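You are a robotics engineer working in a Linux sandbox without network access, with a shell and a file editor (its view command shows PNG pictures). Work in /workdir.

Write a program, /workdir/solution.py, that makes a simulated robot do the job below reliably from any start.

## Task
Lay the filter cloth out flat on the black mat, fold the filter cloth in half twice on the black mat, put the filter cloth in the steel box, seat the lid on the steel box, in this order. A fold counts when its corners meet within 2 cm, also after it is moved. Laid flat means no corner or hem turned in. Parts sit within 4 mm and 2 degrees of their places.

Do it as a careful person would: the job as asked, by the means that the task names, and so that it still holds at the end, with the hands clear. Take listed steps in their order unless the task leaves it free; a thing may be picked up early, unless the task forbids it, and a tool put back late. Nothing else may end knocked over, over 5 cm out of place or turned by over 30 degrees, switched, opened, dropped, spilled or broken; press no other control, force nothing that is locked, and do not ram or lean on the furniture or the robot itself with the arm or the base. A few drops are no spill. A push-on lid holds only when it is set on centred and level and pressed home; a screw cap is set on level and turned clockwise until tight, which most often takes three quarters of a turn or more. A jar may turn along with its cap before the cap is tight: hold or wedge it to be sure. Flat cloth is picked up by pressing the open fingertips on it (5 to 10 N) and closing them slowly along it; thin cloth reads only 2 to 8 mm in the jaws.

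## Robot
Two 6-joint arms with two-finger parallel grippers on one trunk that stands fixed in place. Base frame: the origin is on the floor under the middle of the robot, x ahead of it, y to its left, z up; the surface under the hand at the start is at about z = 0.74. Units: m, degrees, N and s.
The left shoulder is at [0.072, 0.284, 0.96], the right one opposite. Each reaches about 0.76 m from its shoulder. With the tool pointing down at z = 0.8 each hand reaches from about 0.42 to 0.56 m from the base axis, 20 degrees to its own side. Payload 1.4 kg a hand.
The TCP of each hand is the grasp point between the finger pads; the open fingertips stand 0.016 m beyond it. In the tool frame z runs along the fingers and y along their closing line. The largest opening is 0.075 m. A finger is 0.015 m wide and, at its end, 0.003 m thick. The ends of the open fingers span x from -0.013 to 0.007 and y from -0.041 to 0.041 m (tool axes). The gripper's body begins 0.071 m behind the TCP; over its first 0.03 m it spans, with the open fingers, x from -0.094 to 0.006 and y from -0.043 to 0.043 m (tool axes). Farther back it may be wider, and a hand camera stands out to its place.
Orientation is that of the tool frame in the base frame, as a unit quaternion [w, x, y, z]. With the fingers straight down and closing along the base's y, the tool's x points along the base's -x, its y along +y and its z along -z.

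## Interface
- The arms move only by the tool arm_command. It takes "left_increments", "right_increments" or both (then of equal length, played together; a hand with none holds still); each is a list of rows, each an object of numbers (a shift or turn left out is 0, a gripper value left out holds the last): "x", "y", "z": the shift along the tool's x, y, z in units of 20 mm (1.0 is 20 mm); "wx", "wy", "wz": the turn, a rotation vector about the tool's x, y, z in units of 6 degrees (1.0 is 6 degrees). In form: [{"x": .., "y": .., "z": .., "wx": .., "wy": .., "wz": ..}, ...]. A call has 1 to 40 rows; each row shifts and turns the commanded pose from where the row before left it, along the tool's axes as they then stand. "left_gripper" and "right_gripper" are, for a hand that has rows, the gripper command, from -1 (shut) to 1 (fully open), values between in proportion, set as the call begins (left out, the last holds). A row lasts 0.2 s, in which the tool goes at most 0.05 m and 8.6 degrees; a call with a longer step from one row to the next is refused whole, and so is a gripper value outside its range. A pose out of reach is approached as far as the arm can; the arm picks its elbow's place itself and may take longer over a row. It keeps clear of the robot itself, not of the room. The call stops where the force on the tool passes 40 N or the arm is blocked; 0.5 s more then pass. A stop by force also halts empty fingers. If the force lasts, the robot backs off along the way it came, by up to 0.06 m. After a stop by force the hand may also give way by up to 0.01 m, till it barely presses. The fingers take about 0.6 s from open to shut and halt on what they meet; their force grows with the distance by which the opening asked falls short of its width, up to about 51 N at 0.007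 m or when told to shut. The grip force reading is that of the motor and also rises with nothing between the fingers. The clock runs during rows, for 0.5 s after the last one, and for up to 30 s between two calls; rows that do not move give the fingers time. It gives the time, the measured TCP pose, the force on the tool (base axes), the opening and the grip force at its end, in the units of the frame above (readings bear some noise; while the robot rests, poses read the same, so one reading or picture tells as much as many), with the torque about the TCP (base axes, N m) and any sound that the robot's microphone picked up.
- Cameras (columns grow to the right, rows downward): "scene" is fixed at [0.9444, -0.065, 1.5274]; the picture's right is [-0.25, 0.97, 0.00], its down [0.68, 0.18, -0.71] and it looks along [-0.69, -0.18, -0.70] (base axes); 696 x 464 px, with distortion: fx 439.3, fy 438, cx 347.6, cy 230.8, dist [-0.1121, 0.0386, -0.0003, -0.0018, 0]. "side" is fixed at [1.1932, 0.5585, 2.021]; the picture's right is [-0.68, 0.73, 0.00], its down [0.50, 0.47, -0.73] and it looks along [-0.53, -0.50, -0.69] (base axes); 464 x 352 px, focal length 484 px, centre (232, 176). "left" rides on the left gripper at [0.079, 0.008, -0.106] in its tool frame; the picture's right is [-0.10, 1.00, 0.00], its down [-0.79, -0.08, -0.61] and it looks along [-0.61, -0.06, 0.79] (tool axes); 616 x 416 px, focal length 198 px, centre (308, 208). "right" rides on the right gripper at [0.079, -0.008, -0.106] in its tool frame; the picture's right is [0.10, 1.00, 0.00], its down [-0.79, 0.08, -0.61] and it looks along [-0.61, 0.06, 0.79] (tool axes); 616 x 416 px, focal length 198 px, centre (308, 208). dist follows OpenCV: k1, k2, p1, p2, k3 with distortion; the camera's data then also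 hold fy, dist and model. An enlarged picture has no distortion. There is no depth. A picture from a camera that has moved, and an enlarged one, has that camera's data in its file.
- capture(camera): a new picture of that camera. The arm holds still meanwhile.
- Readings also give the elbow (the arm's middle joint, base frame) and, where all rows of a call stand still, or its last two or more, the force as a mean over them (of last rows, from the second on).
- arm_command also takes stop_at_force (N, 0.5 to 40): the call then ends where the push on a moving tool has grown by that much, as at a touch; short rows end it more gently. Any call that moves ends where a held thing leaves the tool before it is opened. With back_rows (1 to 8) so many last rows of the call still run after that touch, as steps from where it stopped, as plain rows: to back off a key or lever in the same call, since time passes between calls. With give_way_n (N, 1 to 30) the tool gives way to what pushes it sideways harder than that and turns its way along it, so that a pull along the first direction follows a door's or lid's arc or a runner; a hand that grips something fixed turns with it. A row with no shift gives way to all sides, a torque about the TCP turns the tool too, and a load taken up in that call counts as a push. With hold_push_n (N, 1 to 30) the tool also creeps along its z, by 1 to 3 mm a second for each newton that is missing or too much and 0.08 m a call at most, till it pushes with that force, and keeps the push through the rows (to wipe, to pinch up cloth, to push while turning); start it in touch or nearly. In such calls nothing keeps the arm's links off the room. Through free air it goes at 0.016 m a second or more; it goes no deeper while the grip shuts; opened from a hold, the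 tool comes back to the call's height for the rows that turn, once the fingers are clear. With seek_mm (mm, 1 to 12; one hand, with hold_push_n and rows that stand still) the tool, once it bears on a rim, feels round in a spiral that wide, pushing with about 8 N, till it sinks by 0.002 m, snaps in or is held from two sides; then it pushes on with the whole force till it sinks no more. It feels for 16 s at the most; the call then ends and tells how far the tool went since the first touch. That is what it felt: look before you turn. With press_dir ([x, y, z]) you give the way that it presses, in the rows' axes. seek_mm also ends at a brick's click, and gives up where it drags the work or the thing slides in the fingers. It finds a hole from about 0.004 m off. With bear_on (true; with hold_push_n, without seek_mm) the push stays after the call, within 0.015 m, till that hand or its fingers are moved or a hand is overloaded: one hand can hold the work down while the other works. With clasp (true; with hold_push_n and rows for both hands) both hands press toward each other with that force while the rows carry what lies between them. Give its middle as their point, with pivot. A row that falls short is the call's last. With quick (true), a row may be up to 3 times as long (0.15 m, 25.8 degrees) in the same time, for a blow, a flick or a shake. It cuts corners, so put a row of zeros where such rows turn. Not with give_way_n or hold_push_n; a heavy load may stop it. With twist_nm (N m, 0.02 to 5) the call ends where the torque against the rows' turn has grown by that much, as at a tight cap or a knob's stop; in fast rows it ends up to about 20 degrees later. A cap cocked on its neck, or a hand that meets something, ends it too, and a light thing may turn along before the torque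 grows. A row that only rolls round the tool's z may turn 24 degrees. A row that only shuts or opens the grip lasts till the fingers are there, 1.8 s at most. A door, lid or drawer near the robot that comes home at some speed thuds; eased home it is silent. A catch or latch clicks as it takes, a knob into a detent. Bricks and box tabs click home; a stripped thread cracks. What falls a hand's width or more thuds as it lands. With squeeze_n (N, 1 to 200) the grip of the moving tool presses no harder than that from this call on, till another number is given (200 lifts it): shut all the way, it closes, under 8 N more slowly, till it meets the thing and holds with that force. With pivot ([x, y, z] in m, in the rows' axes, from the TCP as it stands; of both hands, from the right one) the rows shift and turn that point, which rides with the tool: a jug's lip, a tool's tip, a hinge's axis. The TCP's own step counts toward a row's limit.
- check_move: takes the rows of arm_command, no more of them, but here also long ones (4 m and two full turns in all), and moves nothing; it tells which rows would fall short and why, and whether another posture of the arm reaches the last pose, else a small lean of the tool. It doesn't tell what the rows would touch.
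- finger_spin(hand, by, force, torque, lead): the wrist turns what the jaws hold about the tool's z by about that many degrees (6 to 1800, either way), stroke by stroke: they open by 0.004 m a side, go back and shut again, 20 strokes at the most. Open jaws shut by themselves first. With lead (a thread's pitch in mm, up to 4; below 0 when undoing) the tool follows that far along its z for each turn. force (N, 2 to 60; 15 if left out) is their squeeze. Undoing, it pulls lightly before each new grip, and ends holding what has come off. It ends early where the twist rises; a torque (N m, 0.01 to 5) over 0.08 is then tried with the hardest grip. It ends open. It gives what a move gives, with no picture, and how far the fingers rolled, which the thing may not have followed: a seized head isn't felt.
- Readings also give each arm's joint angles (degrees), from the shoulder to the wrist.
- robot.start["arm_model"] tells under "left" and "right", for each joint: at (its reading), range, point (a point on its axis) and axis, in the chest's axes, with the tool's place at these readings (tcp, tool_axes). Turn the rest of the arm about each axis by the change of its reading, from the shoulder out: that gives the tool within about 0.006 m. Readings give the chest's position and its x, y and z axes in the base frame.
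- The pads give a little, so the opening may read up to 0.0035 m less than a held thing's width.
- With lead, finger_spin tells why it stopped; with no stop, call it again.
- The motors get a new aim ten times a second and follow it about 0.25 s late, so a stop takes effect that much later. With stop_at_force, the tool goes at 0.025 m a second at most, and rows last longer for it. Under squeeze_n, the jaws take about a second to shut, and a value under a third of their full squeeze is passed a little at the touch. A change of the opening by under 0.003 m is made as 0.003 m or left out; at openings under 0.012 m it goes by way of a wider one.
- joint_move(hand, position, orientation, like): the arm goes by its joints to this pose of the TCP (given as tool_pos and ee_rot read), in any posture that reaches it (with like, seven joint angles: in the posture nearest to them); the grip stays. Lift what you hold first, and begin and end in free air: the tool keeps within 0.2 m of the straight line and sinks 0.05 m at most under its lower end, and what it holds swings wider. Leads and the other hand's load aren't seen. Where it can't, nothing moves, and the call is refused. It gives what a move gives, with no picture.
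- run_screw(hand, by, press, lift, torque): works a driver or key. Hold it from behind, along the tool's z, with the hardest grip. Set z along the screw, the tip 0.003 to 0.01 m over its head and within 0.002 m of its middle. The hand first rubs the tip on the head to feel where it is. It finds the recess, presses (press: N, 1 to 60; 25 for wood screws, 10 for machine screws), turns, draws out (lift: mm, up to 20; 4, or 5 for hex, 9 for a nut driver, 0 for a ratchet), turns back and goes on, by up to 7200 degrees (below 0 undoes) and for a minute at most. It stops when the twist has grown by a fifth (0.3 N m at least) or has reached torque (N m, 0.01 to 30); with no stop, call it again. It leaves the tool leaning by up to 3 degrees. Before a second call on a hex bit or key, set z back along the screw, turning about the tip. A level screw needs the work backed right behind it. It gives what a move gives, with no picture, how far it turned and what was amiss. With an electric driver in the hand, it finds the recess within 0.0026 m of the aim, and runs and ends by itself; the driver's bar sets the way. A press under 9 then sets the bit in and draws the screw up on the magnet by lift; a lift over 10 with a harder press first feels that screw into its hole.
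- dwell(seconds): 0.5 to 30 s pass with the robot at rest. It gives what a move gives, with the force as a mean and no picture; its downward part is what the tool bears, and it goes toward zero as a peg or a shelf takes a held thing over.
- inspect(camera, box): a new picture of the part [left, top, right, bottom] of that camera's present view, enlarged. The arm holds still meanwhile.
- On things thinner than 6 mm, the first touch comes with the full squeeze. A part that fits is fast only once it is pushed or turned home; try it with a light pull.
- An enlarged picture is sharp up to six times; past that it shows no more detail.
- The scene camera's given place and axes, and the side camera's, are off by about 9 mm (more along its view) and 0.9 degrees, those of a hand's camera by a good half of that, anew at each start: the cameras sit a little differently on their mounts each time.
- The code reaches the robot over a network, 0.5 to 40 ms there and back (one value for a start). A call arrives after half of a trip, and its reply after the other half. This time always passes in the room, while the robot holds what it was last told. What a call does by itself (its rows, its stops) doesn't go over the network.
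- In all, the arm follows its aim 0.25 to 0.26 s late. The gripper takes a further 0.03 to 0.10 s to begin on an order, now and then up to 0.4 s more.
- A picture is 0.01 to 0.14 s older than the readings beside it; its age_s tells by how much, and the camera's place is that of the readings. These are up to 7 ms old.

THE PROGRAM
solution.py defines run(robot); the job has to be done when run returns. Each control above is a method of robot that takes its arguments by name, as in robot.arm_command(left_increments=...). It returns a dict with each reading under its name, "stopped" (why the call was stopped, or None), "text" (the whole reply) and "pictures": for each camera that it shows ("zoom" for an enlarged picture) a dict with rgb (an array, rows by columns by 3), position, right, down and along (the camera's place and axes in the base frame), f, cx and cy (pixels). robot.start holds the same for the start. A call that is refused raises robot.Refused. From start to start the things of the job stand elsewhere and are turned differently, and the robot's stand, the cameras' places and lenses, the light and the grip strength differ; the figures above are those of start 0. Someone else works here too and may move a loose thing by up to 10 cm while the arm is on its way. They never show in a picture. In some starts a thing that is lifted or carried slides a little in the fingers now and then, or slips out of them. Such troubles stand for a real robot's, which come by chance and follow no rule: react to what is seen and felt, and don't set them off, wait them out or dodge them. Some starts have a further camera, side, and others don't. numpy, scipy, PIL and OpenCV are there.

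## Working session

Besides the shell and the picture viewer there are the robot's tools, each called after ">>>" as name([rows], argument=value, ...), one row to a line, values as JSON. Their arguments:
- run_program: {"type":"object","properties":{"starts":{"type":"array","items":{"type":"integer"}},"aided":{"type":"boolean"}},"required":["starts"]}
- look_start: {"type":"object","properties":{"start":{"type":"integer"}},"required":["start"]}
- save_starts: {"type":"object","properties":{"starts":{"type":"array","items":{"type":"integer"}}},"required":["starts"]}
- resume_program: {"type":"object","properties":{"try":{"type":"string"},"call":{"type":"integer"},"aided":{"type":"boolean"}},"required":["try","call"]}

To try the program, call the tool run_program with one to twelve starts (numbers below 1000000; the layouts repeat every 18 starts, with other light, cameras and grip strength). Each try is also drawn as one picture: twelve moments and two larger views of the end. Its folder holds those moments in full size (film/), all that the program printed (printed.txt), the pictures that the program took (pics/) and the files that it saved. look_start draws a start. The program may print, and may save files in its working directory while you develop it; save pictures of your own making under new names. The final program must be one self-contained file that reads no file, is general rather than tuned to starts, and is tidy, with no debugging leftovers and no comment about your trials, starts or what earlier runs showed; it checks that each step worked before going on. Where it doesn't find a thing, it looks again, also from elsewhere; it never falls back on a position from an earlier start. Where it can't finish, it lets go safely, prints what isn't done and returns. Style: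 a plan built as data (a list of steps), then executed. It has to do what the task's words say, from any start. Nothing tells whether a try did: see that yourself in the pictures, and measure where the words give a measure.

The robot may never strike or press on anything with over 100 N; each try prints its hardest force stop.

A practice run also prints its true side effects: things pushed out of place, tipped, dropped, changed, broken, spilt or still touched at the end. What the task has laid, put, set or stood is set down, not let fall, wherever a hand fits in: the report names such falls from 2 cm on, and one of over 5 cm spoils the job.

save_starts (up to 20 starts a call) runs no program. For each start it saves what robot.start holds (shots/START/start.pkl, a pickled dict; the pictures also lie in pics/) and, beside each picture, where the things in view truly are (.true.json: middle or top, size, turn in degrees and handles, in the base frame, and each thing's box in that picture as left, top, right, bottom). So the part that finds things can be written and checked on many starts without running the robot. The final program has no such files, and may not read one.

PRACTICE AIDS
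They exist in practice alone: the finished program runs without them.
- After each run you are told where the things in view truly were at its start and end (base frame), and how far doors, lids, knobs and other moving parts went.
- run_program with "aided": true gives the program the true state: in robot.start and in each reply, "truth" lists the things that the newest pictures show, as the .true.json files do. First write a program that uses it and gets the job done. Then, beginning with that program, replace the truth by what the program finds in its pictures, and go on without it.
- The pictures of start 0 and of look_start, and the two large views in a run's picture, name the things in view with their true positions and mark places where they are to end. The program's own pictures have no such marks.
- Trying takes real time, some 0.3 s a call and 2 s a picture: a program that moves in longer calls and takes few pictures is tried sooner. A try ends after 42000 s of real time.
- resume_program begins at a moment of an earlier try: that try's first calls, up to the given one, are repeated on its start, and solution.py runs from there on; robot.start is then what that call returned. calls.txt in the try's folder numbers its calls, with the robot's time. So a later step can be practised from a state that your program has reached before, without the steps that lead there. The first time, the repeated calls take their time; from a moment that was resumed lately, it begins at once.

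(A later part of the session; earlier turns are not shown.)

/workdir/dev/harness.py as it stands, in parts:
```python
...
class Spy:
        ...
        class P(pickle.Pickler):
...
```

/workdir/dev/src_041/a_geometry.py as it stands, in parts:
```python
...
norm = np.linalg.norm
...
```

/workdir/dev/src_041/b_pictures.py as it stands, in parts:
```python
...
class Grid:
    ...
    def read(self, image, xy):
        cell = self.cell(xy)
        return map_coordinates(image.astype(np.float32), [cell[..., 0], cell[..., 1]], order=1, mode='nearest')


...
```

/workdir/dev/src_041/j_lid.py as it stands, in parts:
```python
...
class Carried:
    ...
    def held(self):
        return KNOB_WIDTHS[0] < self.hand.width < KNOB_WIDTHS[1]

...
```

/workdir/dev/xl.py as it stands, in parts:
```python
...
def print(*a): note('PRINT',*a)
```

View /workdir/dev/t.png

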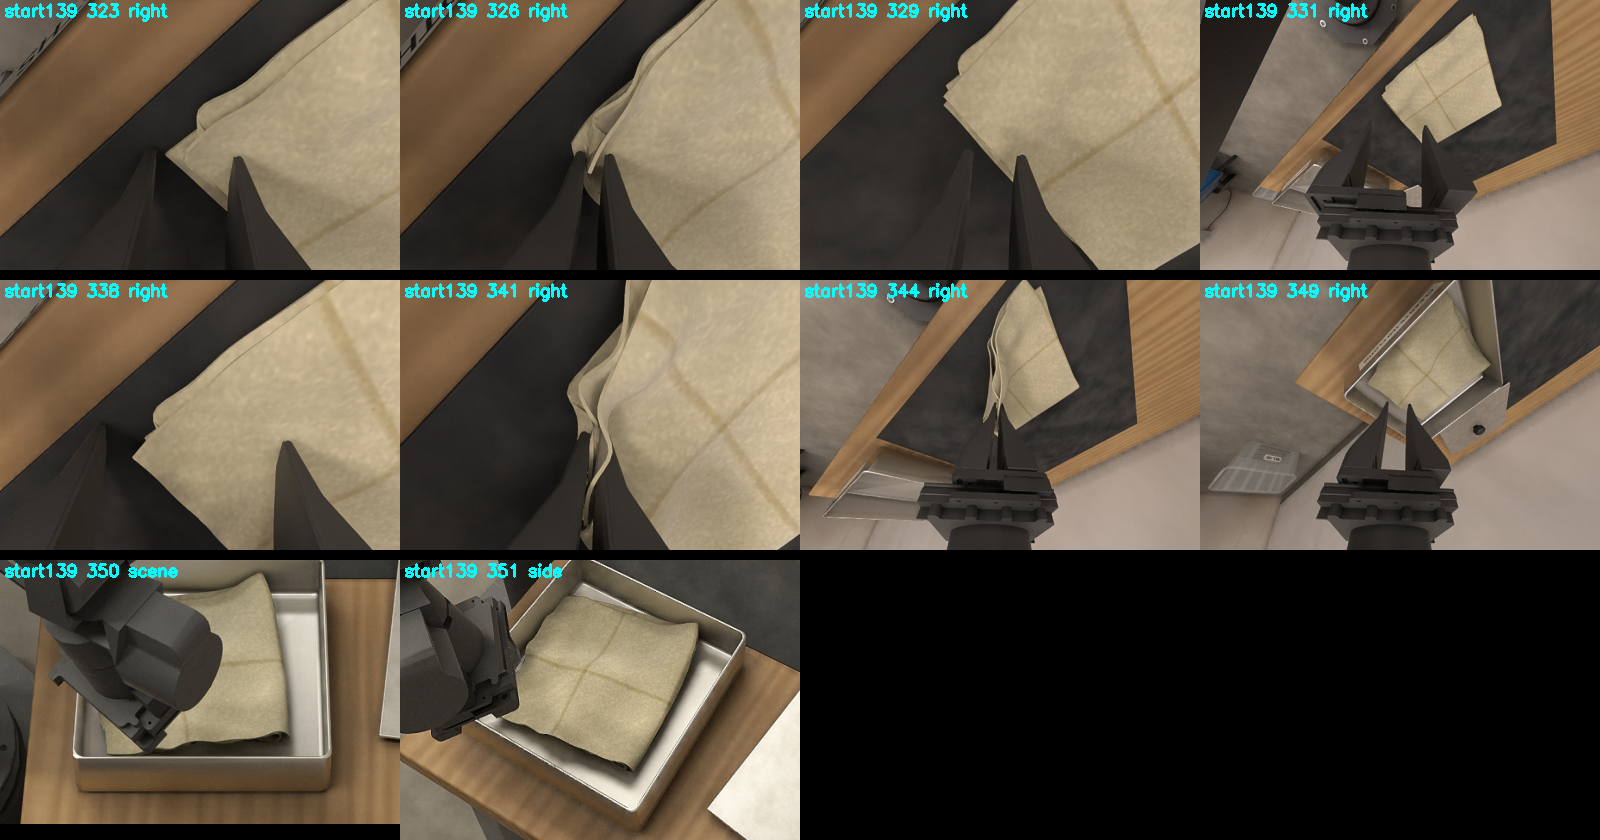

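```bash
cd /workdir; cat > dev/an110.py <<'EOF'
# all 2-layer loose-pair scoops (F2): state before, tips in the jaws, result
import sys,re,os,numpy as np
np.set_printoptions(linewidth=220)
for run in sorted(os.listdir('/workdir/runs')):
    if not(sys.argv[1]<=run[:3]<=sys.argv[2]) or not os.path.exists(f'/workdir/runs/{run}/notes.txt'): continue
    tag=''; order=None; F=None; rec=None
    for l in open(f'/workdir/runs/{run}/notes.txt'):
        if '####' in l: tag=l.split('#### ')[1].strip(); continue
        m=re.search(r' limp .* hem (-?1)',l)
        if m:
            side=int(m[1]); near=F[:,0]<F[:,0].mean(); bottom=(F[:,1]-F[:,1].mean())*side<0
            try: order=[int(np.flatnonzero((near==a)&(bottom==b))[0]) for a,b in((1,1),(1,0),(0,0),(0,1))]; flat=F[order]; tries=0
            except IndexError: order=None
        if order is None: pass
        elif 'again' in tag and ' press ' in l:
            m=re.search(r'press '+'lr'[side<0]+r' \[ *(\S+?)\.? +(\S+?)\.?\] in (\S+) face \S+ tilt (\S+) z(\S+) off (\S+) F(\S+) step (\S+)',l)
            if m: tries+=1; rec=dict(tilt=m[4],off=m[6],F=m[7],st=m[8],before=F[order],left='')
        elif rec and 'held Scoop '+'lr'[side<0] in l: rec['held']=re.search(r'(op\d+).*\| (w\d+)',l).group(1,2); rec['depth']=sorted(-t[2] for t in eval(l.split('tool ')[1]))
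        elif rec and 'LEFT' in l and 'missed True' in l: rec['left']='LEFT'
        m=re.search(r'(== area).*?(\[\[.*?\]\])',l)
        if m:
            F=np.array(eval(m[2]),float)
            if rec and 'held' in rec:
                u0=np.array([1,side])/2**.5; u=np.array([-1,side])/2**.5; B=rec['before']; P=F[order]
                xy=lambda P:max(np.linalg.norm((a-b)[:2]) for a in P for b in P)
                done=P[2,0]<-50
                print(run[:3],run[9:].rjust(3),tries,'fb'+'WS'[order[0]%2],f'h{side:+d} z(FB,FT)',str(B[[3,2],2].astype(int)).ljust(8),f'FB-FT {(B[3]-B[2])[:2]@u0:4.0f}',f'tilt{rec["tilt"]:3} off {rec["off"]:6} F{rec["F"]:3}st{rec["st"]}',*rec['held'],str(rec['depth']).ljust(10),f'-> FB-FT {(P[3]-P[2])[:2]@(u if done else u0):4.0f} z',P[[3,2],2].astype(int),f'xy{xy(P):3.0f}',rec['left'])
            rec=None
EOF
python3 dev/an110.py 034 041
```

```text
034  37 1 fbW h+1 z(FB,FT) [10 14]  FB-FT  -11 tilt34  off 1,-4   F8  st2.4 op40 w24 [10, 26]   -> FB-FT  -18 z [7 7] xy 19 
034  38 1 fbW h+1 z(FB,FT) [12 16]  FB-FT  -15 tilt40  off -0,-4  F5  st2.4 op40 w18 [15, 20]   -> FB-FT -186 z [37  5] xy189 LEFT
034  41 1 fbS h-1 z(FB,FT) [ 1 11]  FB-FT    4 tilt36  off 2,6    F8  st2.4 op40 w23 [-6, 15]   -> FB-FT -162 z [ 9 13] xy167 LEFT
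034  45 1 fbS h-1 z(FB,FT) [2 1]    FB-FT   -1 tilt42  off 0,4    F11 st2.4 op40 w21 [-2, 9]    -> FB-FT   -3 z [3 1] xy323 LEFT
034  45 2 fbS h-1 z(FB,FT) [3 1]    FB-FT   -3 tilt42  off 2,5    F9  st3.2 op40 w24 [-9, -1]   -> FB-FT    6 z [4 1] xy321 LEFT
034  48 1 fbS h-1 z(FB,FT) [2 9]    FB-FT   17 tilt34  off 2,4    F7  st2.4 op40 w27 [12, 22]   -> FB-FT   -1 z [9 7] xy 31 
034  49 1 fbW h-1 z(FB,FT) [3 4]    FB-FT   -2 tilt30  off 3,3    F8  st2.4 op40 w24 [-3, 5]    -> FB-FT  -13 z [ 9 14] xy 18 
034  53 1 fbW h+1 z(FB,FT) [4 5]    FB-FT    2 tilt28  off 2,-6   F8  st2.4 op40 w25 [5, 9]     -> FB-FT  -14 z [11  5] xy 16 
035  55 1 fbW h-1 z(FB,FT) [ 4 21]  FB-FT   -1 tilt34  off 5,2    F9  st2.4 op40 w25 [16, 31]   -> FB-FT  -20 z [18  1] xy 25 
035  56 1 fbW h+1 z(FB,FT) [1 3]    FB-FT   -4 tilt38  off 0,-3   F8  st2.4 op40 w22 [7, 14]    -> FB-FT  -12 z [8 3] xy 14 
035  57 1 fbW h+1 z(FB,FT) [1 6]    FB-FT    2 tilt36  off -0,-4  F9  st2.4 op40 w23 [1, 3]     -> FB-FT  -21 z [18 17] xy 23 
035  61 1 fbW h-1 z(FB,FT) [1 5]    FB-FT    5 tilt38  off -1,5   F8  st2.4 op40 w23 [1, 14]    -> FB-FT  -20 z [15  9] xy 21 
035  62 1 fbW h-1 z(FB,FT) [1 4]    FB-FT   -2 tilt38  off 0,5    F8  st2.4 op40 w22 [12, 14]   -> FB-FT  -14 z [11  1] xy 21 
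035  66 1 fbW h+1 z(FB,FT) [1 9]    FB-FT    0 tilt34  off 3,-5   F9  st2.4 op40 w23 [3, 4]     -> FB-FT  -26 z [19  9] xy 30 
035  68 1 fbW h+1 z(FB,FT) [ 9 15]  FB-FT    1 tilt34  off 2,-5   F8  st2.4 op40 w24 [7, 9]     -> FB-FT  -14 z [13  5] xy 21 
035  71 1 fbW h-1 z(FB,FT) [ 6 10]  FB-FT   -3 tilt40  off 1,3    F8  st2.4 op40 w22 [9, 18]    -> FB-FT  -18 z [15  2] xy 19 
036  73 1 fbW h+1 z(FB,FT) [12 11]  FB-FT  -21 tilt30  off 3,-5   F8  st2.4 op40 w24 [11, 12]   -> FB-FT   -8 z [16 18] xy317 
036  76 1 fbW h+1 z(FB,FT) [9 9]    FB-FT   -4 tilt36  off -3,3   F10 st2.4 op40 w23 [16, 16]   -> FB-FT  -11 z [8 0] xy 16 
036  80 1 fbW h-1 z(FB,FT) [3 2]    FB-FT    1 tilt36  off 1,6    F8  st2.4 op40 w29 [3, 7]     -> FB-FT  -16 z [19 10] xy 18 
036  84 1 fbW h-1 z(FB,FT) [ 7 13]  FB-FT   -5 tilt36  off 3,3    F8  st2.4 op40 w21 [25, 26]   -> FB-FT  -11 z [7 2] xy 17 
036  88 1 fbW h+1 z(FB,FT) [1 8]    FB-FT    0 tilt40  off 4,-3   F10 st2.4 op40 w21 [10, 14]   -> FB-FT  -15 z [6 3] xy 21 
037 100 1 fbW h-1 z(FB,FT) [1 1]    FB-FT    0 tilt36  off -2,1   F10 st2.4 op40 w31 [7, 9]     -> FB-FT  -18 z [10 10] xy 26 
037 102 1 fbW h-1 z(FB,FT) [9 9]    FB-FT   -3 tilt32  off 1,5    F8  st2.4 op40 w25 [3, 6]     -> FB-FT  -11 z [12 12] xy 13 
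037 103 1 fbS h+1 z(FB,FT) [1 3]    FB-FT    5 tilt34  off 1,-4   F7  st2.4 op40 w25 [14, 24]   -> FB-FT  -11 z [8 7] xy 17 
037 107 1 fbW h-1 z(FB,FT) [18 24]  FB-FT  -13 tilt34  off 2,1    F10 st2.4 op40 w27 [5, 8]     -> FB-FT  -15 z [11  9] xy 30 
037 116 1 fbS h+1 z(FB,FT) [ 1 12]  FB-FT    8 tilt28  off 1,-5   F12 st2.4 op40 w32 [-3, 10]   -> FB-FT   -9 z [18 18] xy 15 
037  95 1 fbW h+1 z(FB,FT) [1 7]    FB-FT   -3 tilt26  off 2,-4   F10 st2.4 op40 w24 [4, 9]     -> FB-FT  -22 z [15 12] xy 29 
037  97 1 fbW h-1 z(FB,FT) [11 14]  FB-FT   -8 tilt36  off 2,1    F10 st2.4 op40 w24 [11, 14]   -> FB-FT  -11 z [7 5] xy 22 
037  98 1 fbS h+1 z(FB,FT) [ 4 10]  FB-FT    4 tilt28  off 3,-5   F8  st2.4 op40 w25 [3, 12]    -> FB-FT   -7 z [18 21] xy 13 
038 111 1 fbS h+1 z(FB,FT) [1 3]    FB-FT    4 tilt38  off 0,-3   F8  st2.4 op40 w27 [-1, 3]    -> FB-FT    4 z [12 11] xy 26 
038 112 1 fbW h+1 z(FB,FT) [1 6]    FB-FT    4 tilt34  off 2,-6   F10 st2.4 op40 w29 [-1, 15]   -> FB-FT  -20 z [17 -1] xy 20 
038 113 1 fbS h-1 z(FB,FT) [ 5 13]  FB-FT   11 tilt34  off 2,7    F9  st2.4 op40 w23 [9, 26]    -> FB-FT   -8 z [9 1] xy 18 
038 115 1 fbS h-1 z(FB,FT) [ 7 10]  FB-FT   -1 tilt38  off -0,2   F8  st2.4 op40 w23 [6, 15]    -> FB-FT    2 z [ 7 14] xy 13 
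038 117 1 fbW h-1 z(FB,FT) [1 3]    FB-FT    3 tilt38  off 1,7    F8  st2.4 op40 w27 [-2, -2]   -> FB-FT  -15 z [15  7] xy 40 
038 120 1 fbS h-1 z(FB,FT) [1 3]    FB-FT   23 tilt32  off -0,4   F9  st2.4 op40 w25 [-1, 1]    -> FB-FT   -2 z [12 16] xy  7 
038 122 2 fbS h+1 z(FB,FT) [ 1 11]  FB-FT    8 tilt36  off -0,-0  F10 st3.4 op40 w22 [4, 18]    -> FB-FT   -4 z [16  8] xy 11 
038 124 1 fbW h+1 z(FB,FT) [1 3]    FB-FT    1 tilt38  off -2,-4  F8  st2.4 op40 w23 [6, 11]    -> FB-FT  -18 z [ 6 -1] xy 35 
039 127 1 fbS h+1 z(FB,FT) [1 3]    FB-FT    2 tilt32  off 2,-4   F9  st2.4 op40 w25 [6, 8]     -> FB-FT    1 z [12 17] xy 11 
039 128 1 fbS h+1 z(FB,FT) [7 8]    FB-FT    0 tilt40  off 1,-6   F7  st2.4 op40 w22 [6, 20]    -> FB-FT   -9 z [9 2] xy 20 
039 129 1 fbS h+1 z(FB,FT) [1 2]    FB-FT   14 tilt36  off 2,-5   F7  st2.4 op40 w25 [-5, -2]   -> FB-FT   -1 z [21 21] xy 18 
039 130 1 fbS h+1 z(FB,FT) [1 3]    FB-FT    6 tilt34  off 1,-7   F8  st2.4 op40 w25 [0, 1]     -> FB-FT   -4 z [10 11] xy 12 
039 131 1 fbS h-1 z(FB,FT) [9 9]    FB-FT    4 tilt36  off 1,2    F8  st2.4 op40 w27 [21, 29]   -> FB-FT   -8 z [9 4] xy 10 
039 132 2 fbS h-1 z(FB,FT) [ 4 11]  FB-FT    6 tilt42  off -0,5   F8  st3.4 op40 w23 [-7, 14]   -> FB-FT  -11 z [1 1] xy314 LEFT
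039 132 1 fbS h-1 z(FB,FT) [1 3]    FB-FT   11 tilt38  off 2,5    F7  st2.4 op40 w23 [0, 11]    -> FB-FT    4 z [10  9] xy 31 
039 134 1 fbS h+1 z(FB,FT) [1 3]    FB-FT    8 tilt32  off 1,-5   F8  st2.4 op40 w26 [6, 7]     -> FB-FT    4 z [16 11] xy  4 
039 135 1 fbS h-1 z(FB,FT) [2 4]    FB-FT    3 tilt40  off -1,3   F7  st2.4 op40 w27 [5, 8]     -> FB-FT    1 z [ 7 14] xy 14 
039 137 1 fbS h-1 z(FB,FT) [1 1]    FB-FT    1 tilt30  off 4,5    F8  st2.4 op40 w26 [12, 14]   -> FB-FT    1 z [11 12] xy 14 
039 139 1 fbS h-1 z(FB,FT) [1 3]    FB-FT   16 tilt28  off 2,0    F8  st2.4 op40 w27 [5, 7]     -> FB-FT    6 z [11  8] xy 17 
039 140 2 fbS h-1 z(FB,FT) [17 33]  FB-FT  -13 tilt34  off -1,2   F10 st3.4 op40 w24 [14, 22]   -> FB-FT   -7 z [7 4] xy  7 
039 142 1 fbS h+1 z(FB,FT) [4 1]    FB-FT    1 tilt40  off 1,-4   F10 st2.4 op40 w26 [8, 14]    -> FB-FT    0 z [ 9 13] xy 13 
040 145 1 fbS h+1 z(FB,FT) [ 6 12]  FB-FT    6 tilt32  off 2,-5   F10 st2.4 op40 w29 [7, 11]    -> FB-FT    0 z [12  6] xy  8 
040 146 3 fbS h+1 z(FB,FT) [4 3]    FB-FT   19 tilt36  off -1,-6  F7  st1.7 op40 w29 [-1, 12]   -> FB-FT   -5 z [16  9] xy 13 
040 148 3 fbS h+1 z(FB,FT) [10  3]  FB-FT    6 tilt34  off -3,-2  F8  st1.7 op40 w24 [16, 19]   -> FB-FT   -2 z [5 5] xy 22 
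040 149 1 fbS h+1 z(FB,FT) [1 4]    FB-FT   11 tilt34  off 1,-7   F11 st2.4 op40 w25 [9, 11]    -> FB-FT    1 z [10 15] xy  8 
040 151 1 fbS h-1 z(FB,FT) [1 8]    FB-FT   10 tilt36  off -0,2   F9  st2.4 op40 w22 [0, 11]    -> FB-FT  -10 z [11  8] xy 11 
040 152 1 fbS h-1 z(FB,FT) [2 4]    FB-FT    2 tilt38  off 1,4    F8  st2.4 op40 w25 [5, 6]     -> FB-FT   -1 z [4 9] xy 21 
040 154 1 fbS h-1 z(FB,FT) [1 1]    FB-FT    0 tilt38  off -1,3   F7  st2.4 op40 w25 [13, 18]   -> FB-FT   -0 z [11 11] xy 27 
040 156 2 fbS h+1 z(FB,FT) [1 4]    FB-FT    3 tilt34  off 2,3    F8  st3.4 op40 w22 [11, 16]   -> FB-FT    1 z [14 18] xy 13 
040 157 1 fbS h+1 z(FB,FT) [1 1]    FB-FT    2 tilt36  off 4,-5   F8  st2.4 op40 w28 [3, 10]    -> FB-FT    6 z [13 17] xy 17 
040 158 1 fbS h+1 z(FB,FT) [7 7]    FB-FT    5 tilt32  off 3,-4   F9  st2.4 op40 w30 [7, 10]    -> FB-FT   -3 z [18 12] xy 12 
040 160 1 fbS h+1 z(FB,FT) [ 7 10]  FB-FT   -1 tilt40  off 1,-5   F9  st2.4 op40 w22 [9, 13]    -> FB-FT   -9 z [1 4] xy309 LEFT
040 161 1 fbS h-1 z(FB,FT) [ 2 11]  FB-FT    5 tilt38  off 1,4    F7  st2.4 op40 w26 [2, 20]    -> FB-FT   -9 z [14  9] xy 18 
041 163 1 fbS h+1 z(FB,FT) [1 3]    FB-FT    3 tilt34  off 2,-4   F11 st2.4 op40 w24 [0, 4]     -> FB-FT    4 z [11 16] xy 10 
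041 164 1 fbS h+1 z(FB,FT) [1 2]    FB-FT    2 tilt38  off 3,-3   F11 st2.4 op40 w24 [-2, 2]    -> FB-FT   -4 z [ 8 19] xy 14 
041 167 1 fbS h+1 z(FB,FT) [7 4]    FB-FT   11 tilt32  off 3,-3   F9  st2.4 op40 w27 [9, 13]    -> FB-FT    6 z [14 13] xy  7 
041 169 1 fbS h+1 z(FB,FT) [ 5 10]  FB-FT    1 tilt32  off 1,-3   F9  st2.4 op40 w27 [10, 13]   -> FB-FT   -2 z [17 14] xy 13 
041 170 1 fbS h+1 z(FB,FT) [ 1 12]  FB-FT    9 tilt28  off 0,-4   F8  st2.4 op40 w25 [0, 20]    -> FB-FT  -12 z [18 10] xy 13 
041 172 1 fbS h-1 z(FB,FT) [1 6]    FB-FT    8 tilt38  off -1,4   F8  st2.4 op40 w26 [3, 19]    -> FB-FT   -6 z [13  1] xy 16 
041 174 1 fbS h-1 z(FB,FT) [1 3]    FB-FT    1 tilt32  off 2,4    F7  st2.4 op40 w25 [4, 7]     -> FB-FT   -3 z [ 5 11] xy 17 
041 175 1 fbS h+1 z(FB,FT) [1 3]    FB-FT    8 tilt34  off 1,-6   F8  st2.4 op40 w24 [-1, 5]    -> FB-FT    3 z [13 17] xy 17 
041 176 1 fbS h+1 z(FB,FT) [1 8]    FB-FT    1 tilt32  off 3,-5   F8  st2.4 op40 w22 [5, 6]     -> FB-FT    2 z [ 7 13] xy 11 
```

```bash
cd /workdir; cat > dev/an111.py <<'EOF'
# what was last done to the corner that became NB / NT, and how it lay after F1
import sys,re,os,numpy as np
np.set_printoptions(linewidth=220)
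rows=[]
for run in sorted(os.listdir('/workdir/runs')):
    if not(sys.argv[1]<=run[:3]<=sys.argv[2]) or not os.path.exists(f'/workdir/runs/{run}/notes.txt'): continue
    tag=''; F=None; hist={k:[] for k in range(4)}; held={}; order=None; flips=None
    for l in open(f'/workdir/runs/{run}/notes.txt'):
        if '####' in l: tag=l.split('#### ')[1].strip(); held={}; flips=None; press={}; continue
        for m in re.finditer(r'press ([lr]) \[ *(\S+?)\.? +(\S+?)\.?\]',l): press[m[1]]=np.array([float(m[2]),float(m[3])])
        m=re.search(r'held (\w+) ([lr]) .*\| w(\d+) .*tool (\[.*\])',l)
        if m and not tag.startswith(('fold','put')): held[m[2]]=(int(m[3]),-eval(m[4])[0][2])
        m=re.search(r'flips \[(.*?)\]',l)
        if m: flips=dict(zip('lr',['True' in s for s in m[1].split(',')]))
        m=re.search(r' limp .* hem (-?1)',l)
        if m:
            side=int(m[1]); near=F[:,0]<F[:,0].mean(); bottom=(F[:,1]-F[:,1].mean())*side<0
            try: order=[int(np.flatnonzero((near==a)&(bottom==b))[0]) for a,b in((1,1),(1,0),(0,0),(0,1))]; flat=F.copy()
            except IndexError: order=None
        m=re.search(r'(== area).*?(\[\[.*?\]\])',l)
        if m:
            G=np.array(eval(m[2]),float)
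            if F is not None:
                for h,(w,d) in held.items():
                    k=np.linalg.norm(F[:,:2]-press[h],axis=1).argmin()
                    hist[k].append(f"{'M' if flips is None else 'F' if flips[h] else 'L'}w{w}d{d}z{G[k,2]:.0f}")
            F=G; held={}
            if order and tag.startswith('fold the cloth in half ') and 'again' not in tag:
                k=order[0]; u=np.array([-1,side])/2**.5
                if abs(F[order[0]]-F[order[1]]).max()<60: rows.append((hist[k][-1][0] if hist[k] else '-',k%2,f"{run[:3]} {run[9:]:>3} nb{'SW'[k%2]} flat{flat[k,2]:3.0f} -> z{F[k,2]:3.0f} NT z{F[order[1],2]:3.0f} NB-NT out{(F[k]-F[order[1]])[:2]@u:4.0f} | {' '.join(hist[k][-3:])}"))
                order=None
for r in sorted(rows,key=lambda r:(-r[1],r[0])): print(r[2])
EOF
python3 dev/an111.py 036 041
```

```text
036  73 nbW flat  1 -> z  3 NT z  4 NB-NT out  -1 | Lw18d-16z1 Lw18d-52z20 Fw18d19z1
037 103 nbW flat  1 -> z  1 NT z  2 NB-NT out  -4 | Fw20d10z1
037  98 nbW flat  5 -> z 11 NT z 11 NB-NT out -12 | Fw25d24z5
038 113 nbW flat  1 -> z  2 NT z  2 NB-NT out   2 | Fw19d15z1
038 120 nbW flat  1 -> z  6 NT z  5 NB-NT out  -2 | Fw19d15z1
038 122 nbW flat  3 -> z  1 NT z 16 NB-NT out  11 | Lw22d-7z1 Fw20d14z3
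039 127 nbW flat  1 -> z  4 NT z  4 NB-NT out   1 | Lw24d3z1 Lw26d6z1 Fw18d11z1
039 130 nbW flat  1 -> z  1 NT z  1 NB-NT out  -4 | Fw19d21z1
039 131 nbW flat  5 -> z  7 NT z  7 NB-NT out   0 | Fw19d8z5
039 132 nbW flat  1 -> z  8 NT z 12 NB-NT out   3 | Lw20d-17z15 Fw20d20z1 Fw20d25z1
039 135 nbW flat  1 -> z  3 NT z  5 NB-NT out   1 | Lw34d6z3 Lw23d-15z9 Fw19d14z1
039 137 nbW flat  1 -> z  3 NT z  3 NB-NT out   1 | Mw28d-15z2 Lw37d-20z6 Fw18d11z1
039 142 nbW flat 13 -> z  7 NT z  9 NB-NT out  -4 | Fw19d0z6 Mw19d11z14 Fw22d9z13
040 145 nbW flat  5 -> z  1 NT z  9 NB-NT out  -1 | Lw24d7z7 Fw19d11z5
040 146 nbW flat  4 -> z  5 NT z  6 NB-NT out  -1 | Fw20d9z1 Fw20d8z4
040 148 nbW flat  0 -> z  8 NT z  6 NB-NT out   0 | Mw20d19z7 Mw20d1z-1 Fw18d8z0
040 161 nbW flat  1 -> z 10 NT z 10 NB-NT out -10 | Lw26d-16z14 Mw19d6z14 Fw19d11z1
041 175 nbW flat  5 -> z  5 NT z 16 NB-NT out   3 | Mw24d10z1 Mw24d7z5 Fw20d4z5
041 176 nbW flat  1 -> z  5 NT z  5 NB-NT out   0 | Lw22d1z16 Fw18d16z1
041 178 nbW flat  1 -> z  1 NT z  2 NB-NT out  -4 | Lw26d-11z1 Lw73d-12z1 Fw17d21z1
037 116 nbW flat  7 -> z  8 NT z 12 NB-NT out  -8 | Lw24d-13z1 Fw24d6z8 Mw20d15z7
038 111 nbW flat  6 -> z  6 NT z 15 NB-NT out   2 | Lw20d0z1 Fw23d6z11 Mw20d14z6
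038 115 nbW flat  8 -> z  5 NT z 13 NB-NT out  -3 | Fw21d1z12 Mw20d21z8
039 128 nbW flat 12 -> z  1 NT z  1 NB-NT out -18 | Fw18d10z3 Fw24d-2z14 Mw19d19z12
039 129 nbW flat 11 -> z  1 NT z  3 NB-NT out -15 | Fw19d19z6 Fw19d-2z11 Mw17d13z11
039 130 nbW flat  9 -> z  1 NT z  1 NB-NT out -15 | Mw19d29z21 Fw23d0z15 Mw19d20z9
039 132 nbW flat 12 -> z  1 NT z  1 NB-NT out  -6 | Fw23d-2z13 Mw20d20z12
039 134 nbW flat  1 -> z  9 NT z 15 NB-NT out  -2 | Fw22d8z14 Mw19d16z1
039 139 nbW flat  7 -> z  1 NT z 13 NB-NT out   1 | Fw23d3z9 Mw15d15z7
039 140 nbW flat 10 -> z  1 NT z  8 NB-NT out   3 | Lw24d19z5 Fw21d9z10 Mw18d10z10
040 149 nbW flat  4 -> z  7 NT z 12 NB-NT out  -8 | Fw18d3z8 Mw21d13z4
040 151 nbW flat  2 -> z  5 NT z  9 NB-NT out  -1 | Fw22d4z15 Fw22d11z10 Mw19d16z2
040 152 nbW flat  8 -> z  1 NT z  5 NB-NT out -18 | Fw20d1z7 Mw17d14z8
040 154 nbW flat  8 -> z  1 NT z 11 NB-NT out  -1 | Lw28d-10z-1 Fw19d0z9 Mw19d13z8
040 156 nbW flat  9 -> z  1 NT z  5 NB-NT out  -6 | Fw19d2z9 Mw18d11z9
040 157 nbW flat  8 -> z  7 NT z 20 NB-NT out   7 | Lw22d11z1 Fw24d1z15 Mw24d16z8
040 158 nbW flat  5 -> z  6 NT z  8 NB-NT out  -4 | Mw20d2z1 Fw23d6z8 Mw19d15z5
040 160 nbW flat  1 -> z  3 NT z  2 NB-NT out -17 | Fw21d4z16 Mw19d9z1
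041 163 nbW flat  1 -> z  9 NT z 12 NB-NT out  -2 | Lw19d0z1 Mw19d0z1
041 164 nbW flat 10 -> z  1 NT z  3 NB-NT out   1 | Lw21d-6z1 Fw21d-2z15 Mw18d17z10
041 167 nbW flat  8 -> z  1 NT z  2 NB-NT out  -2 | Fw24d0z16 Mw20d19z8
041 169 nbW flat  9 -> z  1 NT z  9 NB-NT out  -3 | Mw19d12z6 Fw19d-1z7 Mw19d9z9
041 170 nbW flat  1 -> z  9 NT z 17 NB-NT out  -1 | Lw20d-1z1 Mw17d2z1
041 171 nbW flat 10 -> z  1 NT z 11 NB-NT out -17 | Mw20d5z10 Fw20d-1z8 Mw20d4z10
041 172 nbW flat  7 -> z  1 NT z  5 NB-NT out  -5 | Fw20d0z7 Mw18d12z7
041 174 nbW flat 13 -> z  1 NT z  1 NB-NT out  -8 | Fw22d-3z14 Mw19d22z13
036  73 nbS flat  1 -> z  2 NT z 12 NB-NT out   4 | Fw18d9z1
036  75 nbS flat  1 -> z  3 NT z 10 NB-NT out   1 | Lw24d-18z1 Fw15d2z1 Fw18d1z1
036  76 nbS flat  7 -> z  5 NT z  9 NB-NT out   0 | Fw18d-3z24 Fw16d-2z7
036  80 nbS flat 13 -> z  1 NT z  9 NB-NT out   1 | Mw17d16z34 Fw17d14z2 Fw17d1z13
036  84 nbS flat  1 -> z  3 NT z  9 NB-NT out   2 | Mw21d4z-1 Fw18d-2z4 Fw18d20z1
036  85 nbS flat  3 -> z  2 NT z  6 NB-NT out   3 | Fw18d11z1 Lw16d2z1 Fw18d1z3
036  88 nbS flat  1 -> z  1 NT z  9 NB-NT out   1 | Fw16d11z1
037 100 nbS flat  7 -> z  1 NT z  1 NB-NT out  -2 | Fw19d12z7
037 102 nbS flat  6 -> z  3 NT z  9 NB-NT out   4 | Fw24d12z1 Fw18d-18z14 Fw18d9z7
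037 107 nbS flat  5 -> z  1 NT z 22 NB-NT out   8 | Mw19d-36z1 Fw16d1z10 Fw19d2z5
037  95 nbS flat  8 -> z  3 NT z  7 NB-NT out   5 | Lw27d-19z1 Fw18d0z8
037  97 nbS flat  1 -> z  4 NT z  9 NB-NT out   1 | Mw24d-16z18 Fw17d-6z1 Fw19d21z1
038 112 nbS flat  9 -> z  1 NT z  4 NB-NT out   5 | Fw14d-3z9
038 124 nbS flat  3 -> z  8 NT z 12 NB-NT out   6 | Fw17d0z3
038 117 nbS flat  1 -> z  2 NT z 12 NB-NT out   3 | Lw19d-6z5 Fw15d13z3 Lw19d7z1
```

```bash
cd /workdir; cat > dev/an112.py <<'EOF'
# single-layer scoops of flat weak corners: geometry at touch-down against the outcome
import sys,os,pickle,numpy as np
exec(open('/workdir/dev/load.py').read())
out=[]
for run in sorted(os.listdir('/workdir/runs')):
    if not('030'<=run[:3]<='041') or not os.path.exists(f'/workdir/runs/{run}/log.pkl'): continue
    try: D=pickle.load(open(f'/workdir/runs/{run}/log.pkl','rb'))
    except Exception as e: continue
    for r in (D.get('extra') or {}).get('more') or []:
        if isinstance(r,dict) and 'down' in r and 'held' in r and 'C' in r['down'] and 'C' in r['held']: r['run']=run; out.append(r)
pickle.dump(out,open('/workdir/dev/scoops.pkl','wb')); print(len(out))
EOF
time python3 dev/an112.py
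cat > dev/an113.py <<'EOF'
import sys,pickle,numpy as np
from numpy.linalg import norm
R=pickle.load(open('/workdir/dev/scoops.pkl','rb')); rows=[]
for r in R:
    if r['layers']!=1: continue
    d,h=r['down'],r['held']; t,A=d['pose']; C=d['C']; k=norm(C[:,:2]-r['xy'],axis=1).argmin()
    if norm(C[k,:2]-r['xy'])>.012 or C[k,2]-.742>.0025 or k%2!=int(sys.argv[1]): continue
    y=A[:,1]*np.sign(A[:2,1]@r['inward']); inner=t+y*d['w']/2; outer=t-y*d['w']/2
    f=np.array([np.cos(r['facing']),np.sin(r['facing'])]); L=(h['C'][k]-h['pose'][0])@h['pose'][1]
    lag=(r['pinch']-h['pose'][0][:2])@r['inward']
    rows.append((-L[2]*1e3,h['w']*1e4,np.degrees(r['swing'])*np.sign(np.cross(r['inward'],f)),np.degrees(r['tilt']),(inner[:2]-C[k,:2])@r['inward']*1e3,(C[k,:2]-t[:2])@f*1e3,(inner[2]-outer[2])*1e3,(t[2]-.742)*1e3,d['F'][2],lag*1e3,L[0]*1e3,r['run'],r['hand'],d['pic']))
print('depth   w swing tilt inner ahead step    z    F  lag   x')
for r in sorted(rows): print(' '.join(f'{v:5.0f}' if i not in(6,7) else f'{v:5.1f}' for i,v in enumerate(r[:-3])),*r[-3:])
X=np.array([r[:-3] for r in rows]); print(np.corrcoef(np.c_[X,abs(X[:,2]),abs(X[:,5])].T)[0].round(2))
EOF
python3 dev/an113.py 1 2>/dev/null
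```

```text
1652
depth   w swing tilt inner ahead step    z    F  lag   x
  -28     0     0     2    29   -11   0.9   0.5     5    11    19 035_start60 left 177
  -20     0     0    10    36    -6   2.4   2.3     9    15    20 035_start60 left 119
  -16     0    -0     0    19   -50  -0.2  -1.4    14     1    57 030_start2 left 32
  -15    17    -0    18    15   -10   1.3  -1.5    11    29    41 035_start60 right 221
  -14     2     0     0    27     3   1.1   0.8    10     3    -5 037_start97 left 84
  -14    17     0     0    28     2   1.9   0.5     9     3    -3 037_start97 left 99
  -14    13    -0     0    20   -45   0.0  -2.1    13     0    33 030_start17 left 32
  -12     0     0     0    31     4   2.1   1.5     8     4    -3 040_start157 left 69
  -11     0     0     0    31     2   1.1   1.7     8    -2    -4 040_start157 left 82
  -11    26     0     0    18   -10   1.0  -0.8     9     7     3 041_start178 right 113
  -11     0   -15    40    30   -12   1.7   2.9    10    15    18 036_start74 right 430
   -9    19    -0     0    30     3   1.2   1.3     6     3    -1 033_start25 right 55
   -9    19    -0     0    32    -9   1.7   0.2    14     6     9 039_start127 right 132
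   -9    24    -0    24    30     2   1.7   0.4    10    -3     0 033_start31 right 111
   -9     0     0     0    30     3   1.6   1.4     9    -4    -6 040_start157 left 54
   -7    24     0     0    19    51  -0.3   2.4    13    -3   -51 030_start13 left 74
   -7    24    30    36    27     7   1.2   3.0    15     2    -1 035_start63 right 172
   -7    22    -0     0    28    -1   1.0   0.8     8     4    -1 038_start122 right 55
   -6     0    -0     0    27     2   1.1   0.8     8     4    -2 040_start152 right 55
   -6     0     0     0    13    -3   0.7  -3.0     8    11    -1 037_start105 left 180
   -6     0    -0    48    29   -13  -3.1   2.8     4     7    17 037_start95 right 131
   -5    18    -0    26    32    10   1.6   3.5     6     4    -9 033_start28 right 191
   -5    23    15    34    32    -2   1.7   4.3    10    -0     5 038_start120 right 104
   -5    23    30    32    26     4   1.2   3.3     8    -1     4 038_start117 right 137
   -4    21     0    26    26     0   1.6   2.5     7    -5     4 035_start57 left 127
   -4    22    -0    24    29    -3   1.6  -0.2     6     2     0 033_start31 right 170
   -4    25    -0    22    26     1   1.2   2.1     9     4     5 037_start91 right 286
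   -4    19    15    16    25    -3   1.3   5.3    11     1     7 033_start28 right 55
   -3    22     0    26    32    -2   1.8   1.4    10    -0     2 041_start174 left 113
   -3    22     0    14    29     2   2.3   0.8    12     0    -2 034_start53 left 85
   -3    19    -0     0    27     3   1.2  -0.2     6     5    -3 039_start137 right 79
   -3    18    -0     0    28     4   1.1   0.4     6     3    -5 038_start119 right 90
   -3    24    30    40    28     6   1.6   3.5     8     1     1 041_start164 left 97
   -3    21     0    24    27    -4   1.6  -0.4     7    -5     6 036_start87 left 83
   -2    18     0     0    28     2   1.3   0.4     9    -3    -3 035_start56 left 85
   -2    19    15    28    30     1   1.4   1.1     9     1     5 039_start129 right 253
   -2    19     0    28    27    -4   1.5   2.8    10    -0     8 039_start127 left 160
   -2    21    15    28    31    -5   1.6   2.5     8     6     7 037_start91 left 86
   -2    21    15    32    29     1   1.5   3.9     8    -3     6 041_start164 right 127
   -2    27    15    30    35    -4   2.4   3.5    12    -1     6 037_start105 right 251
   -2    19     0    38    14    -9   1.5   2.0     8     4    15 037_start104 left 57
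   -2    23     0    22    28    -5   1.7  -2.3     9     2     3 039_start132 left 207
   -2    77     0     0    30     0   1.5  -0.6     7     7    -9 040_start148 left 54
   -2    24    15    26    28     3   1.4   1.4     8    -2     1 039_start128 right 185
   -2    24    -0     0    27    -0   1.1   0.1     7     4    -1 038_start112 right 58
   -2    18     0     0    16    -0   0.3  -0.7    10    -2    -0 038_start119 right 182
   -2    20    -0    28    28    -8   1.6   2.7     9    -1    10 035_start68 right 93
   -1    23    -0     6    32    -4   1.3  -0.4     9     1     6 038_start117 right 378
   -1    24     0    22    31    -7   1.4   1.9    10     5     7 036_start73 left 87
   -1    20    -0    26    26    -5   1.4   1.2     7     9     6 041_start175 right 229
   -1    20     0     0    29    -8   1.2   1.7     9     1     0 041_start170 right 55
   -1    19    15    26    23     1   1.5   0.4    11    -3     3 038_start112 right 460
   -1    23     0     0    19    10   1.2  -2.0     7     6   -13 036_start85 left 113
   -1    23     0     0    17     3   1.2  -2.8     8    -1    -2 040_start146 left 85
   -1    19     0    20    28    -3   1.9  -0.2     8    -1     4 033_start30 left 101
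   -1    22    -0     0    26    -3   0.9   0.8     9     7    -0 035_start64 right 55
   -1    19    -0    32    31    -4   1.4   2.2     7     2     6 037_start97 right 128
   -1    23    -0     2    25    -3  11.9   4.0    21    28     2 030_start8 right 176
   -1    22     0     0    26     3   1.4   0.0     5    -0    -3 037_start102 left 113
   -1    21     0    28    24    -5   1.3   3.9     9     3     5 038_start119 left 211
   -1    23    -0     0    29     7   1.3  -0.7     7     3    -9 036_start85 right 55
   -1    19    -0    14    30    -5   1.4   1.3     9    -3     6 041_start169 right 85
   -1    27     0    24    31    -6   1.6   0.4     7    10     7 035_start63 left 426
   -1    19    -0    22    25    -3   1.6   1.7    10    -4     7 041_start169 right 268
   -1    19    -0     0    27     3   1.4  -1.0     8     2    -4 033_start33 right 55
   -0    26     0     0    25    -6   1.1  -1.6     7     7     2 041_start178 left 193
   -0    21    15    30    28    -1   1.5   1.2    10    -4     6 036_start75 right 213
   -0    19    -0    34    30    -5   1.4   2.6     8     1     9 039_start139 right 88
   -0    18    15    34    19    -4   1.7   2.0     7     7     6 036_start84 right 145
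   -0    23    -0    24    30    -3   1.4  -0.3     9    -2     4 039_start130 right 713
   -0    20     0    22    27    -1   2.0  -0.4     9    12    -1 035_start55 left 116
   -0    22    -0    16    27    -6   1.4   1.1     8    -0     7 040_start157 right 55
   -0    20    -0    20    30    -4   1.4  -2.0     7     0     2 036_start78 right 354
   -0    22    -0     0    27     1   1.4  -0.8     7    -1    -1 034_start37 right 136
   -0    20    -0     0    26     2   0.9  -0.9    11     3    -1 038_start111 right 82
   -0    19     0     0    25     2   1.5   0.8     9     1    -3 039_start142 left 87
   -0    19    -0     0    27     5   1.2  -0.1    10     5    -5 041_start163 right 55
    0    19   -15     6    30    -3   1.5  -0.7    11    -1     2 040_start151 right 85
    0    20    -0     0    26     2   1.0  -1.2     8     9    -5 035_start57 right 100
    0    24     0     0    22    -3   1.5  -5.6     7    -4     1 036_start78 left 330
    0    22     0    28    31    -6   1.5   1.5     9    -2     7 040_start158 left 213
    0    21     0    28    26    -6   2.0   4.4     9    -4     7 038_start119 left 123
    0    19     0    22    30    -6   1.6   3.4     9     2     9 036_start88 left 136
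    0    19     0     0    26    -0   1.4  -2.0     7     4    -2 040_start154 left 83
    0    20    15    22    29    -4   1.6   2.0     9     4     6 041_start172 left 86
    1    23     0    36    30    -6   1.6   2.1     9    -5    11 037_start91 left 313
    1    20    -0     0    26     1   1.2  -1.4     7     3    -2 041_start175 right 83
    1    19    -0     0    30     3   1.5  -1.4     9     1    -4 034_start49 right 96
    1    19     0    40    30    -3   1.6   3.1     8    -1     9 038_start124 left 99
    1    19    -0     0    28     2   1.0   0.2     8     6    -4 035_start62 right 55
    1    20     0     0    14    -5   0.7  -1.8    15    11     5 040_start148 right 165
    1    20     0     0    21     1   0.6  -2.4     9    -1    -3 040_start146 left 32
    1    19    -0     0    23     3   1.4  -0.4     9    -1    -3 037_start101 left 125
    1    20     0     0    16    -2   0.9  -1.3    11    -2     1 035_start55 right 87
    1    24    -0     0    22     7   0.9  -2.9     8     8    -7 040_start157 right 169
    1    23     0    30    28    -7   1.5  -0.1     8    -1     8 036_start87 left 162
    1    18   -30    40    28   -16   1.6   4.0    11    12    11 036_start76 right 122
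    1    20    -0     0    26    -8   0.8  -0.6     6     8     6 036_start78 right 79
    1    19     0     0    20     1   0.7  -3.6     9     3    -2 036_start74 left 32
    1    21     0    22    29    -5   1.6   1.3    11    -2     7 038_start115 left 83
    1    17     0    32    31   -10   1.5   1.7    10     4    11 036_start74 left 347
    1    20     0    18    29    -7   1.5   0.5     9     2     9 040_start152 left 99
    1    23     0    20    28    -5   1.5  -1.1     8    -4     6 037_start104 left 209
    1    18     0    34    29    -8   1.3   0.1     7     4    10 041_start166 left 390
    1    21     0    34    30    -8   1.6   2.6     9    -1    10 037_start91 left 143
    2    18     0     0    20    -1   0.6  -2.3    12     8     2 033_start35 right 116
    2    35     0     8    41   -13   2.2  -1.7     7    -3    13 030_start12 left 169
    2    17     0     0    13     3   0.8  -2.5     8    11    -2 036_start81 left 329
    2    18     0     0    22     0   0.9  -4.7     5     3     1 036_start77 left 32
    2    16     0    26    21   -11   1.3   4.8     8     2    20 036_start85 left 219
    2    20     0    40    30    -9   1.3   4.3     9     1    13 035_start57 left 199
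    2    22     0    20    31    -7   1.5  -0.0     8     1     6 035_start64 left 341
    2    19     0     0    22    -1   0.6  -2.1     9     8    -0 033_start20 left 187
    2    19    -0     0    28     3   1.5  -1.5     9     4    -2 040_start156 right 84
    2    24   -15    48    30   -11   2.5   2.8     8     4     9 036_start74 right 447
    2    23     0     0    27    -0   0.7  -4.6     7     4    -1 034_start41 left 35
    3    21     0    36    30    -3   1.7  -2.8     9    -6     3 036_start76 left 205
    3    18     0     0    20     1   0.7  -4.2     7    -3    -1 040_start149 left 32
    3    23    -0    30    29   -11   1.6   3.6     9    -1    19 037_start105 right 55
    3    18     0    26    22    -9   1.4  -0.5     8    -1     7 036_start84 left 89
    3    19     0    24    25    -8   1.8   0.2     7     5     9 038_start125 left 162
    3    23     0    22    27    -7   1.5   0.4     8    -2     5 039_start139 left 136
    3    18   -15     0    29    -3   1.4  -0.8     7    -1    -4 040_start149 right 84
    3    20     0     0    14    -7   0.9  -1.3     8    -2     0 033_start27 right 128
    3    18    -0    18    25   -10   1.1   0.4     9    -0    11 036_start77 right 57
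    3    20    -0    32    23    -6   1.6  -1.7     8    -5     7 035_start60 right 378
    3    23     0     0    27    -1   0.7  -1.8    11    12     7 033_start32 left 118
    3    20     0     0    20     1   0.5  -3.9     9    -3    -2 041_start167 left 32
    3    22     0    18    20   -10   1.7  -0.9     9    16    16 038_start125 left 345
    3    22     0    16    27    -4   1.5  -0.7     9     1     3 035_start71 left 116
    3    19     0     0    21     1   0.7  -4.2     7    -0    -2 037_start95 left 32
    3    20    -0    24    28    -5   1.5   0.2     7    -3     8 036_start87 right 193
    3    20    -0     0    18     2   1.5  -1.5    10     2    -3 039_start132 left 167
    4    21     0    38    30   -10   1.6   2.9     9    -0    10 037_start91 left 200
    4    21    15    28    32    -6   1.5   1.7     8     2     6 035_start59 left 85
    4    18    15    48    16    -6   0.3   2.1    12     8     9 038_start112 right 384
    4    22     0    26    29    -8   1.6   2.2     7    -0    10 041_start175 left 354
    4    21     0     0    25     5   0.7  -2.4     9     9    -4 035_start66 left 191
    4    19     0    22    29    -6   2.1   1.0     8     2     7 038_start125 left 86
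    4    19     0    42    27    -8   1.4   2.3     7     3    12 036_start74 left 489
    5    24     0    28    31    -6   1.4   1.8     8    -0    11 037_start97 left 156
    5    24    -0    34    22    -4   1.3   1.0     6     8     1 039_start134 right 829
    5    21     0    34    30    -8   1.5   2.1     9    -2    13 037_start91 left 373
    5    18    -0    30    22    -7   1.3   1.9     6     4    10 033_start19 right 348
    5    21     0    34    24    -4   1.4   1.7     7     2     8 037_start101 left 179
    5    17    -0    32    21   -11   1.6  -2.3     9    -6    12 035_start60 right 315
    5    22    -0     6    27   -18   1.6   0.8     7     7    20 035_start64 right 266
    5    18    -0     0    28     1   1.5  -1.8     9     2    -1 036_start75 right 83
    6    19     0    40    22   -10   1.2   3.5    10     0    12 039_start129 left 208
    6    19    -0    30    29    -4   1.5   3.3    10    -1     6 035_start66 right 55
    7    24     0     0    12    -3   1.0  -1.6    12    -0     2 041_start175 right 316
    7    20     0     0    22     1   1.0  -2.7    10     1    -3 030_start2 left 226
    7    21     0     0    24    -3   0.8  -1.6    11     5     2 036_start87 right 55
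    7    23    15    30    30    -1   1.6   2.7     6    -1     8 041_start169 left 54
    8    22    -0     0    29     2   1.4  -2.1     8    -1    -2 039_start134 right 120
    9    23     0     0    25     3   1.1  -0.8    10     7    -2 041_start178 left 400
    9    19    -0    34    30   -14   1.4   2.0     9     4    17 037_start97 right 202
   10    18    15    34    28    -3   1.3   3.2     7    -0     1 039_start128 right 129
   10    24     0     0    26     1   0.9  -3.7     9    10     1 041_start166 right 343
   11    19     0    20    25   -13   1.7  -1.3    10    -1     3 038_start112 left 90
   11    16     0     0    16     5   0.8  -2.5    13    10    -4 030_start2 left 82
   11    16    -0     0    15   -42   0.0  -1.3    13     2    31 030_start2 left 45
   12    20    -0     0    27    -0   1.5  -0.0     8     4    -9 040_start152 right 69
   28    15    -0     0    17   -44  -0.1  -2.8    12     1    22 030_start5 left 32
[ 1.    0.34 -0.04  0.08 -0.19 -0.12 -0.03 -0.2  -0.   -0.17 -0.06 -0.06
 -0.01]
real	0m10.290s
user	0m7.165s
sys	0m2.503s
```

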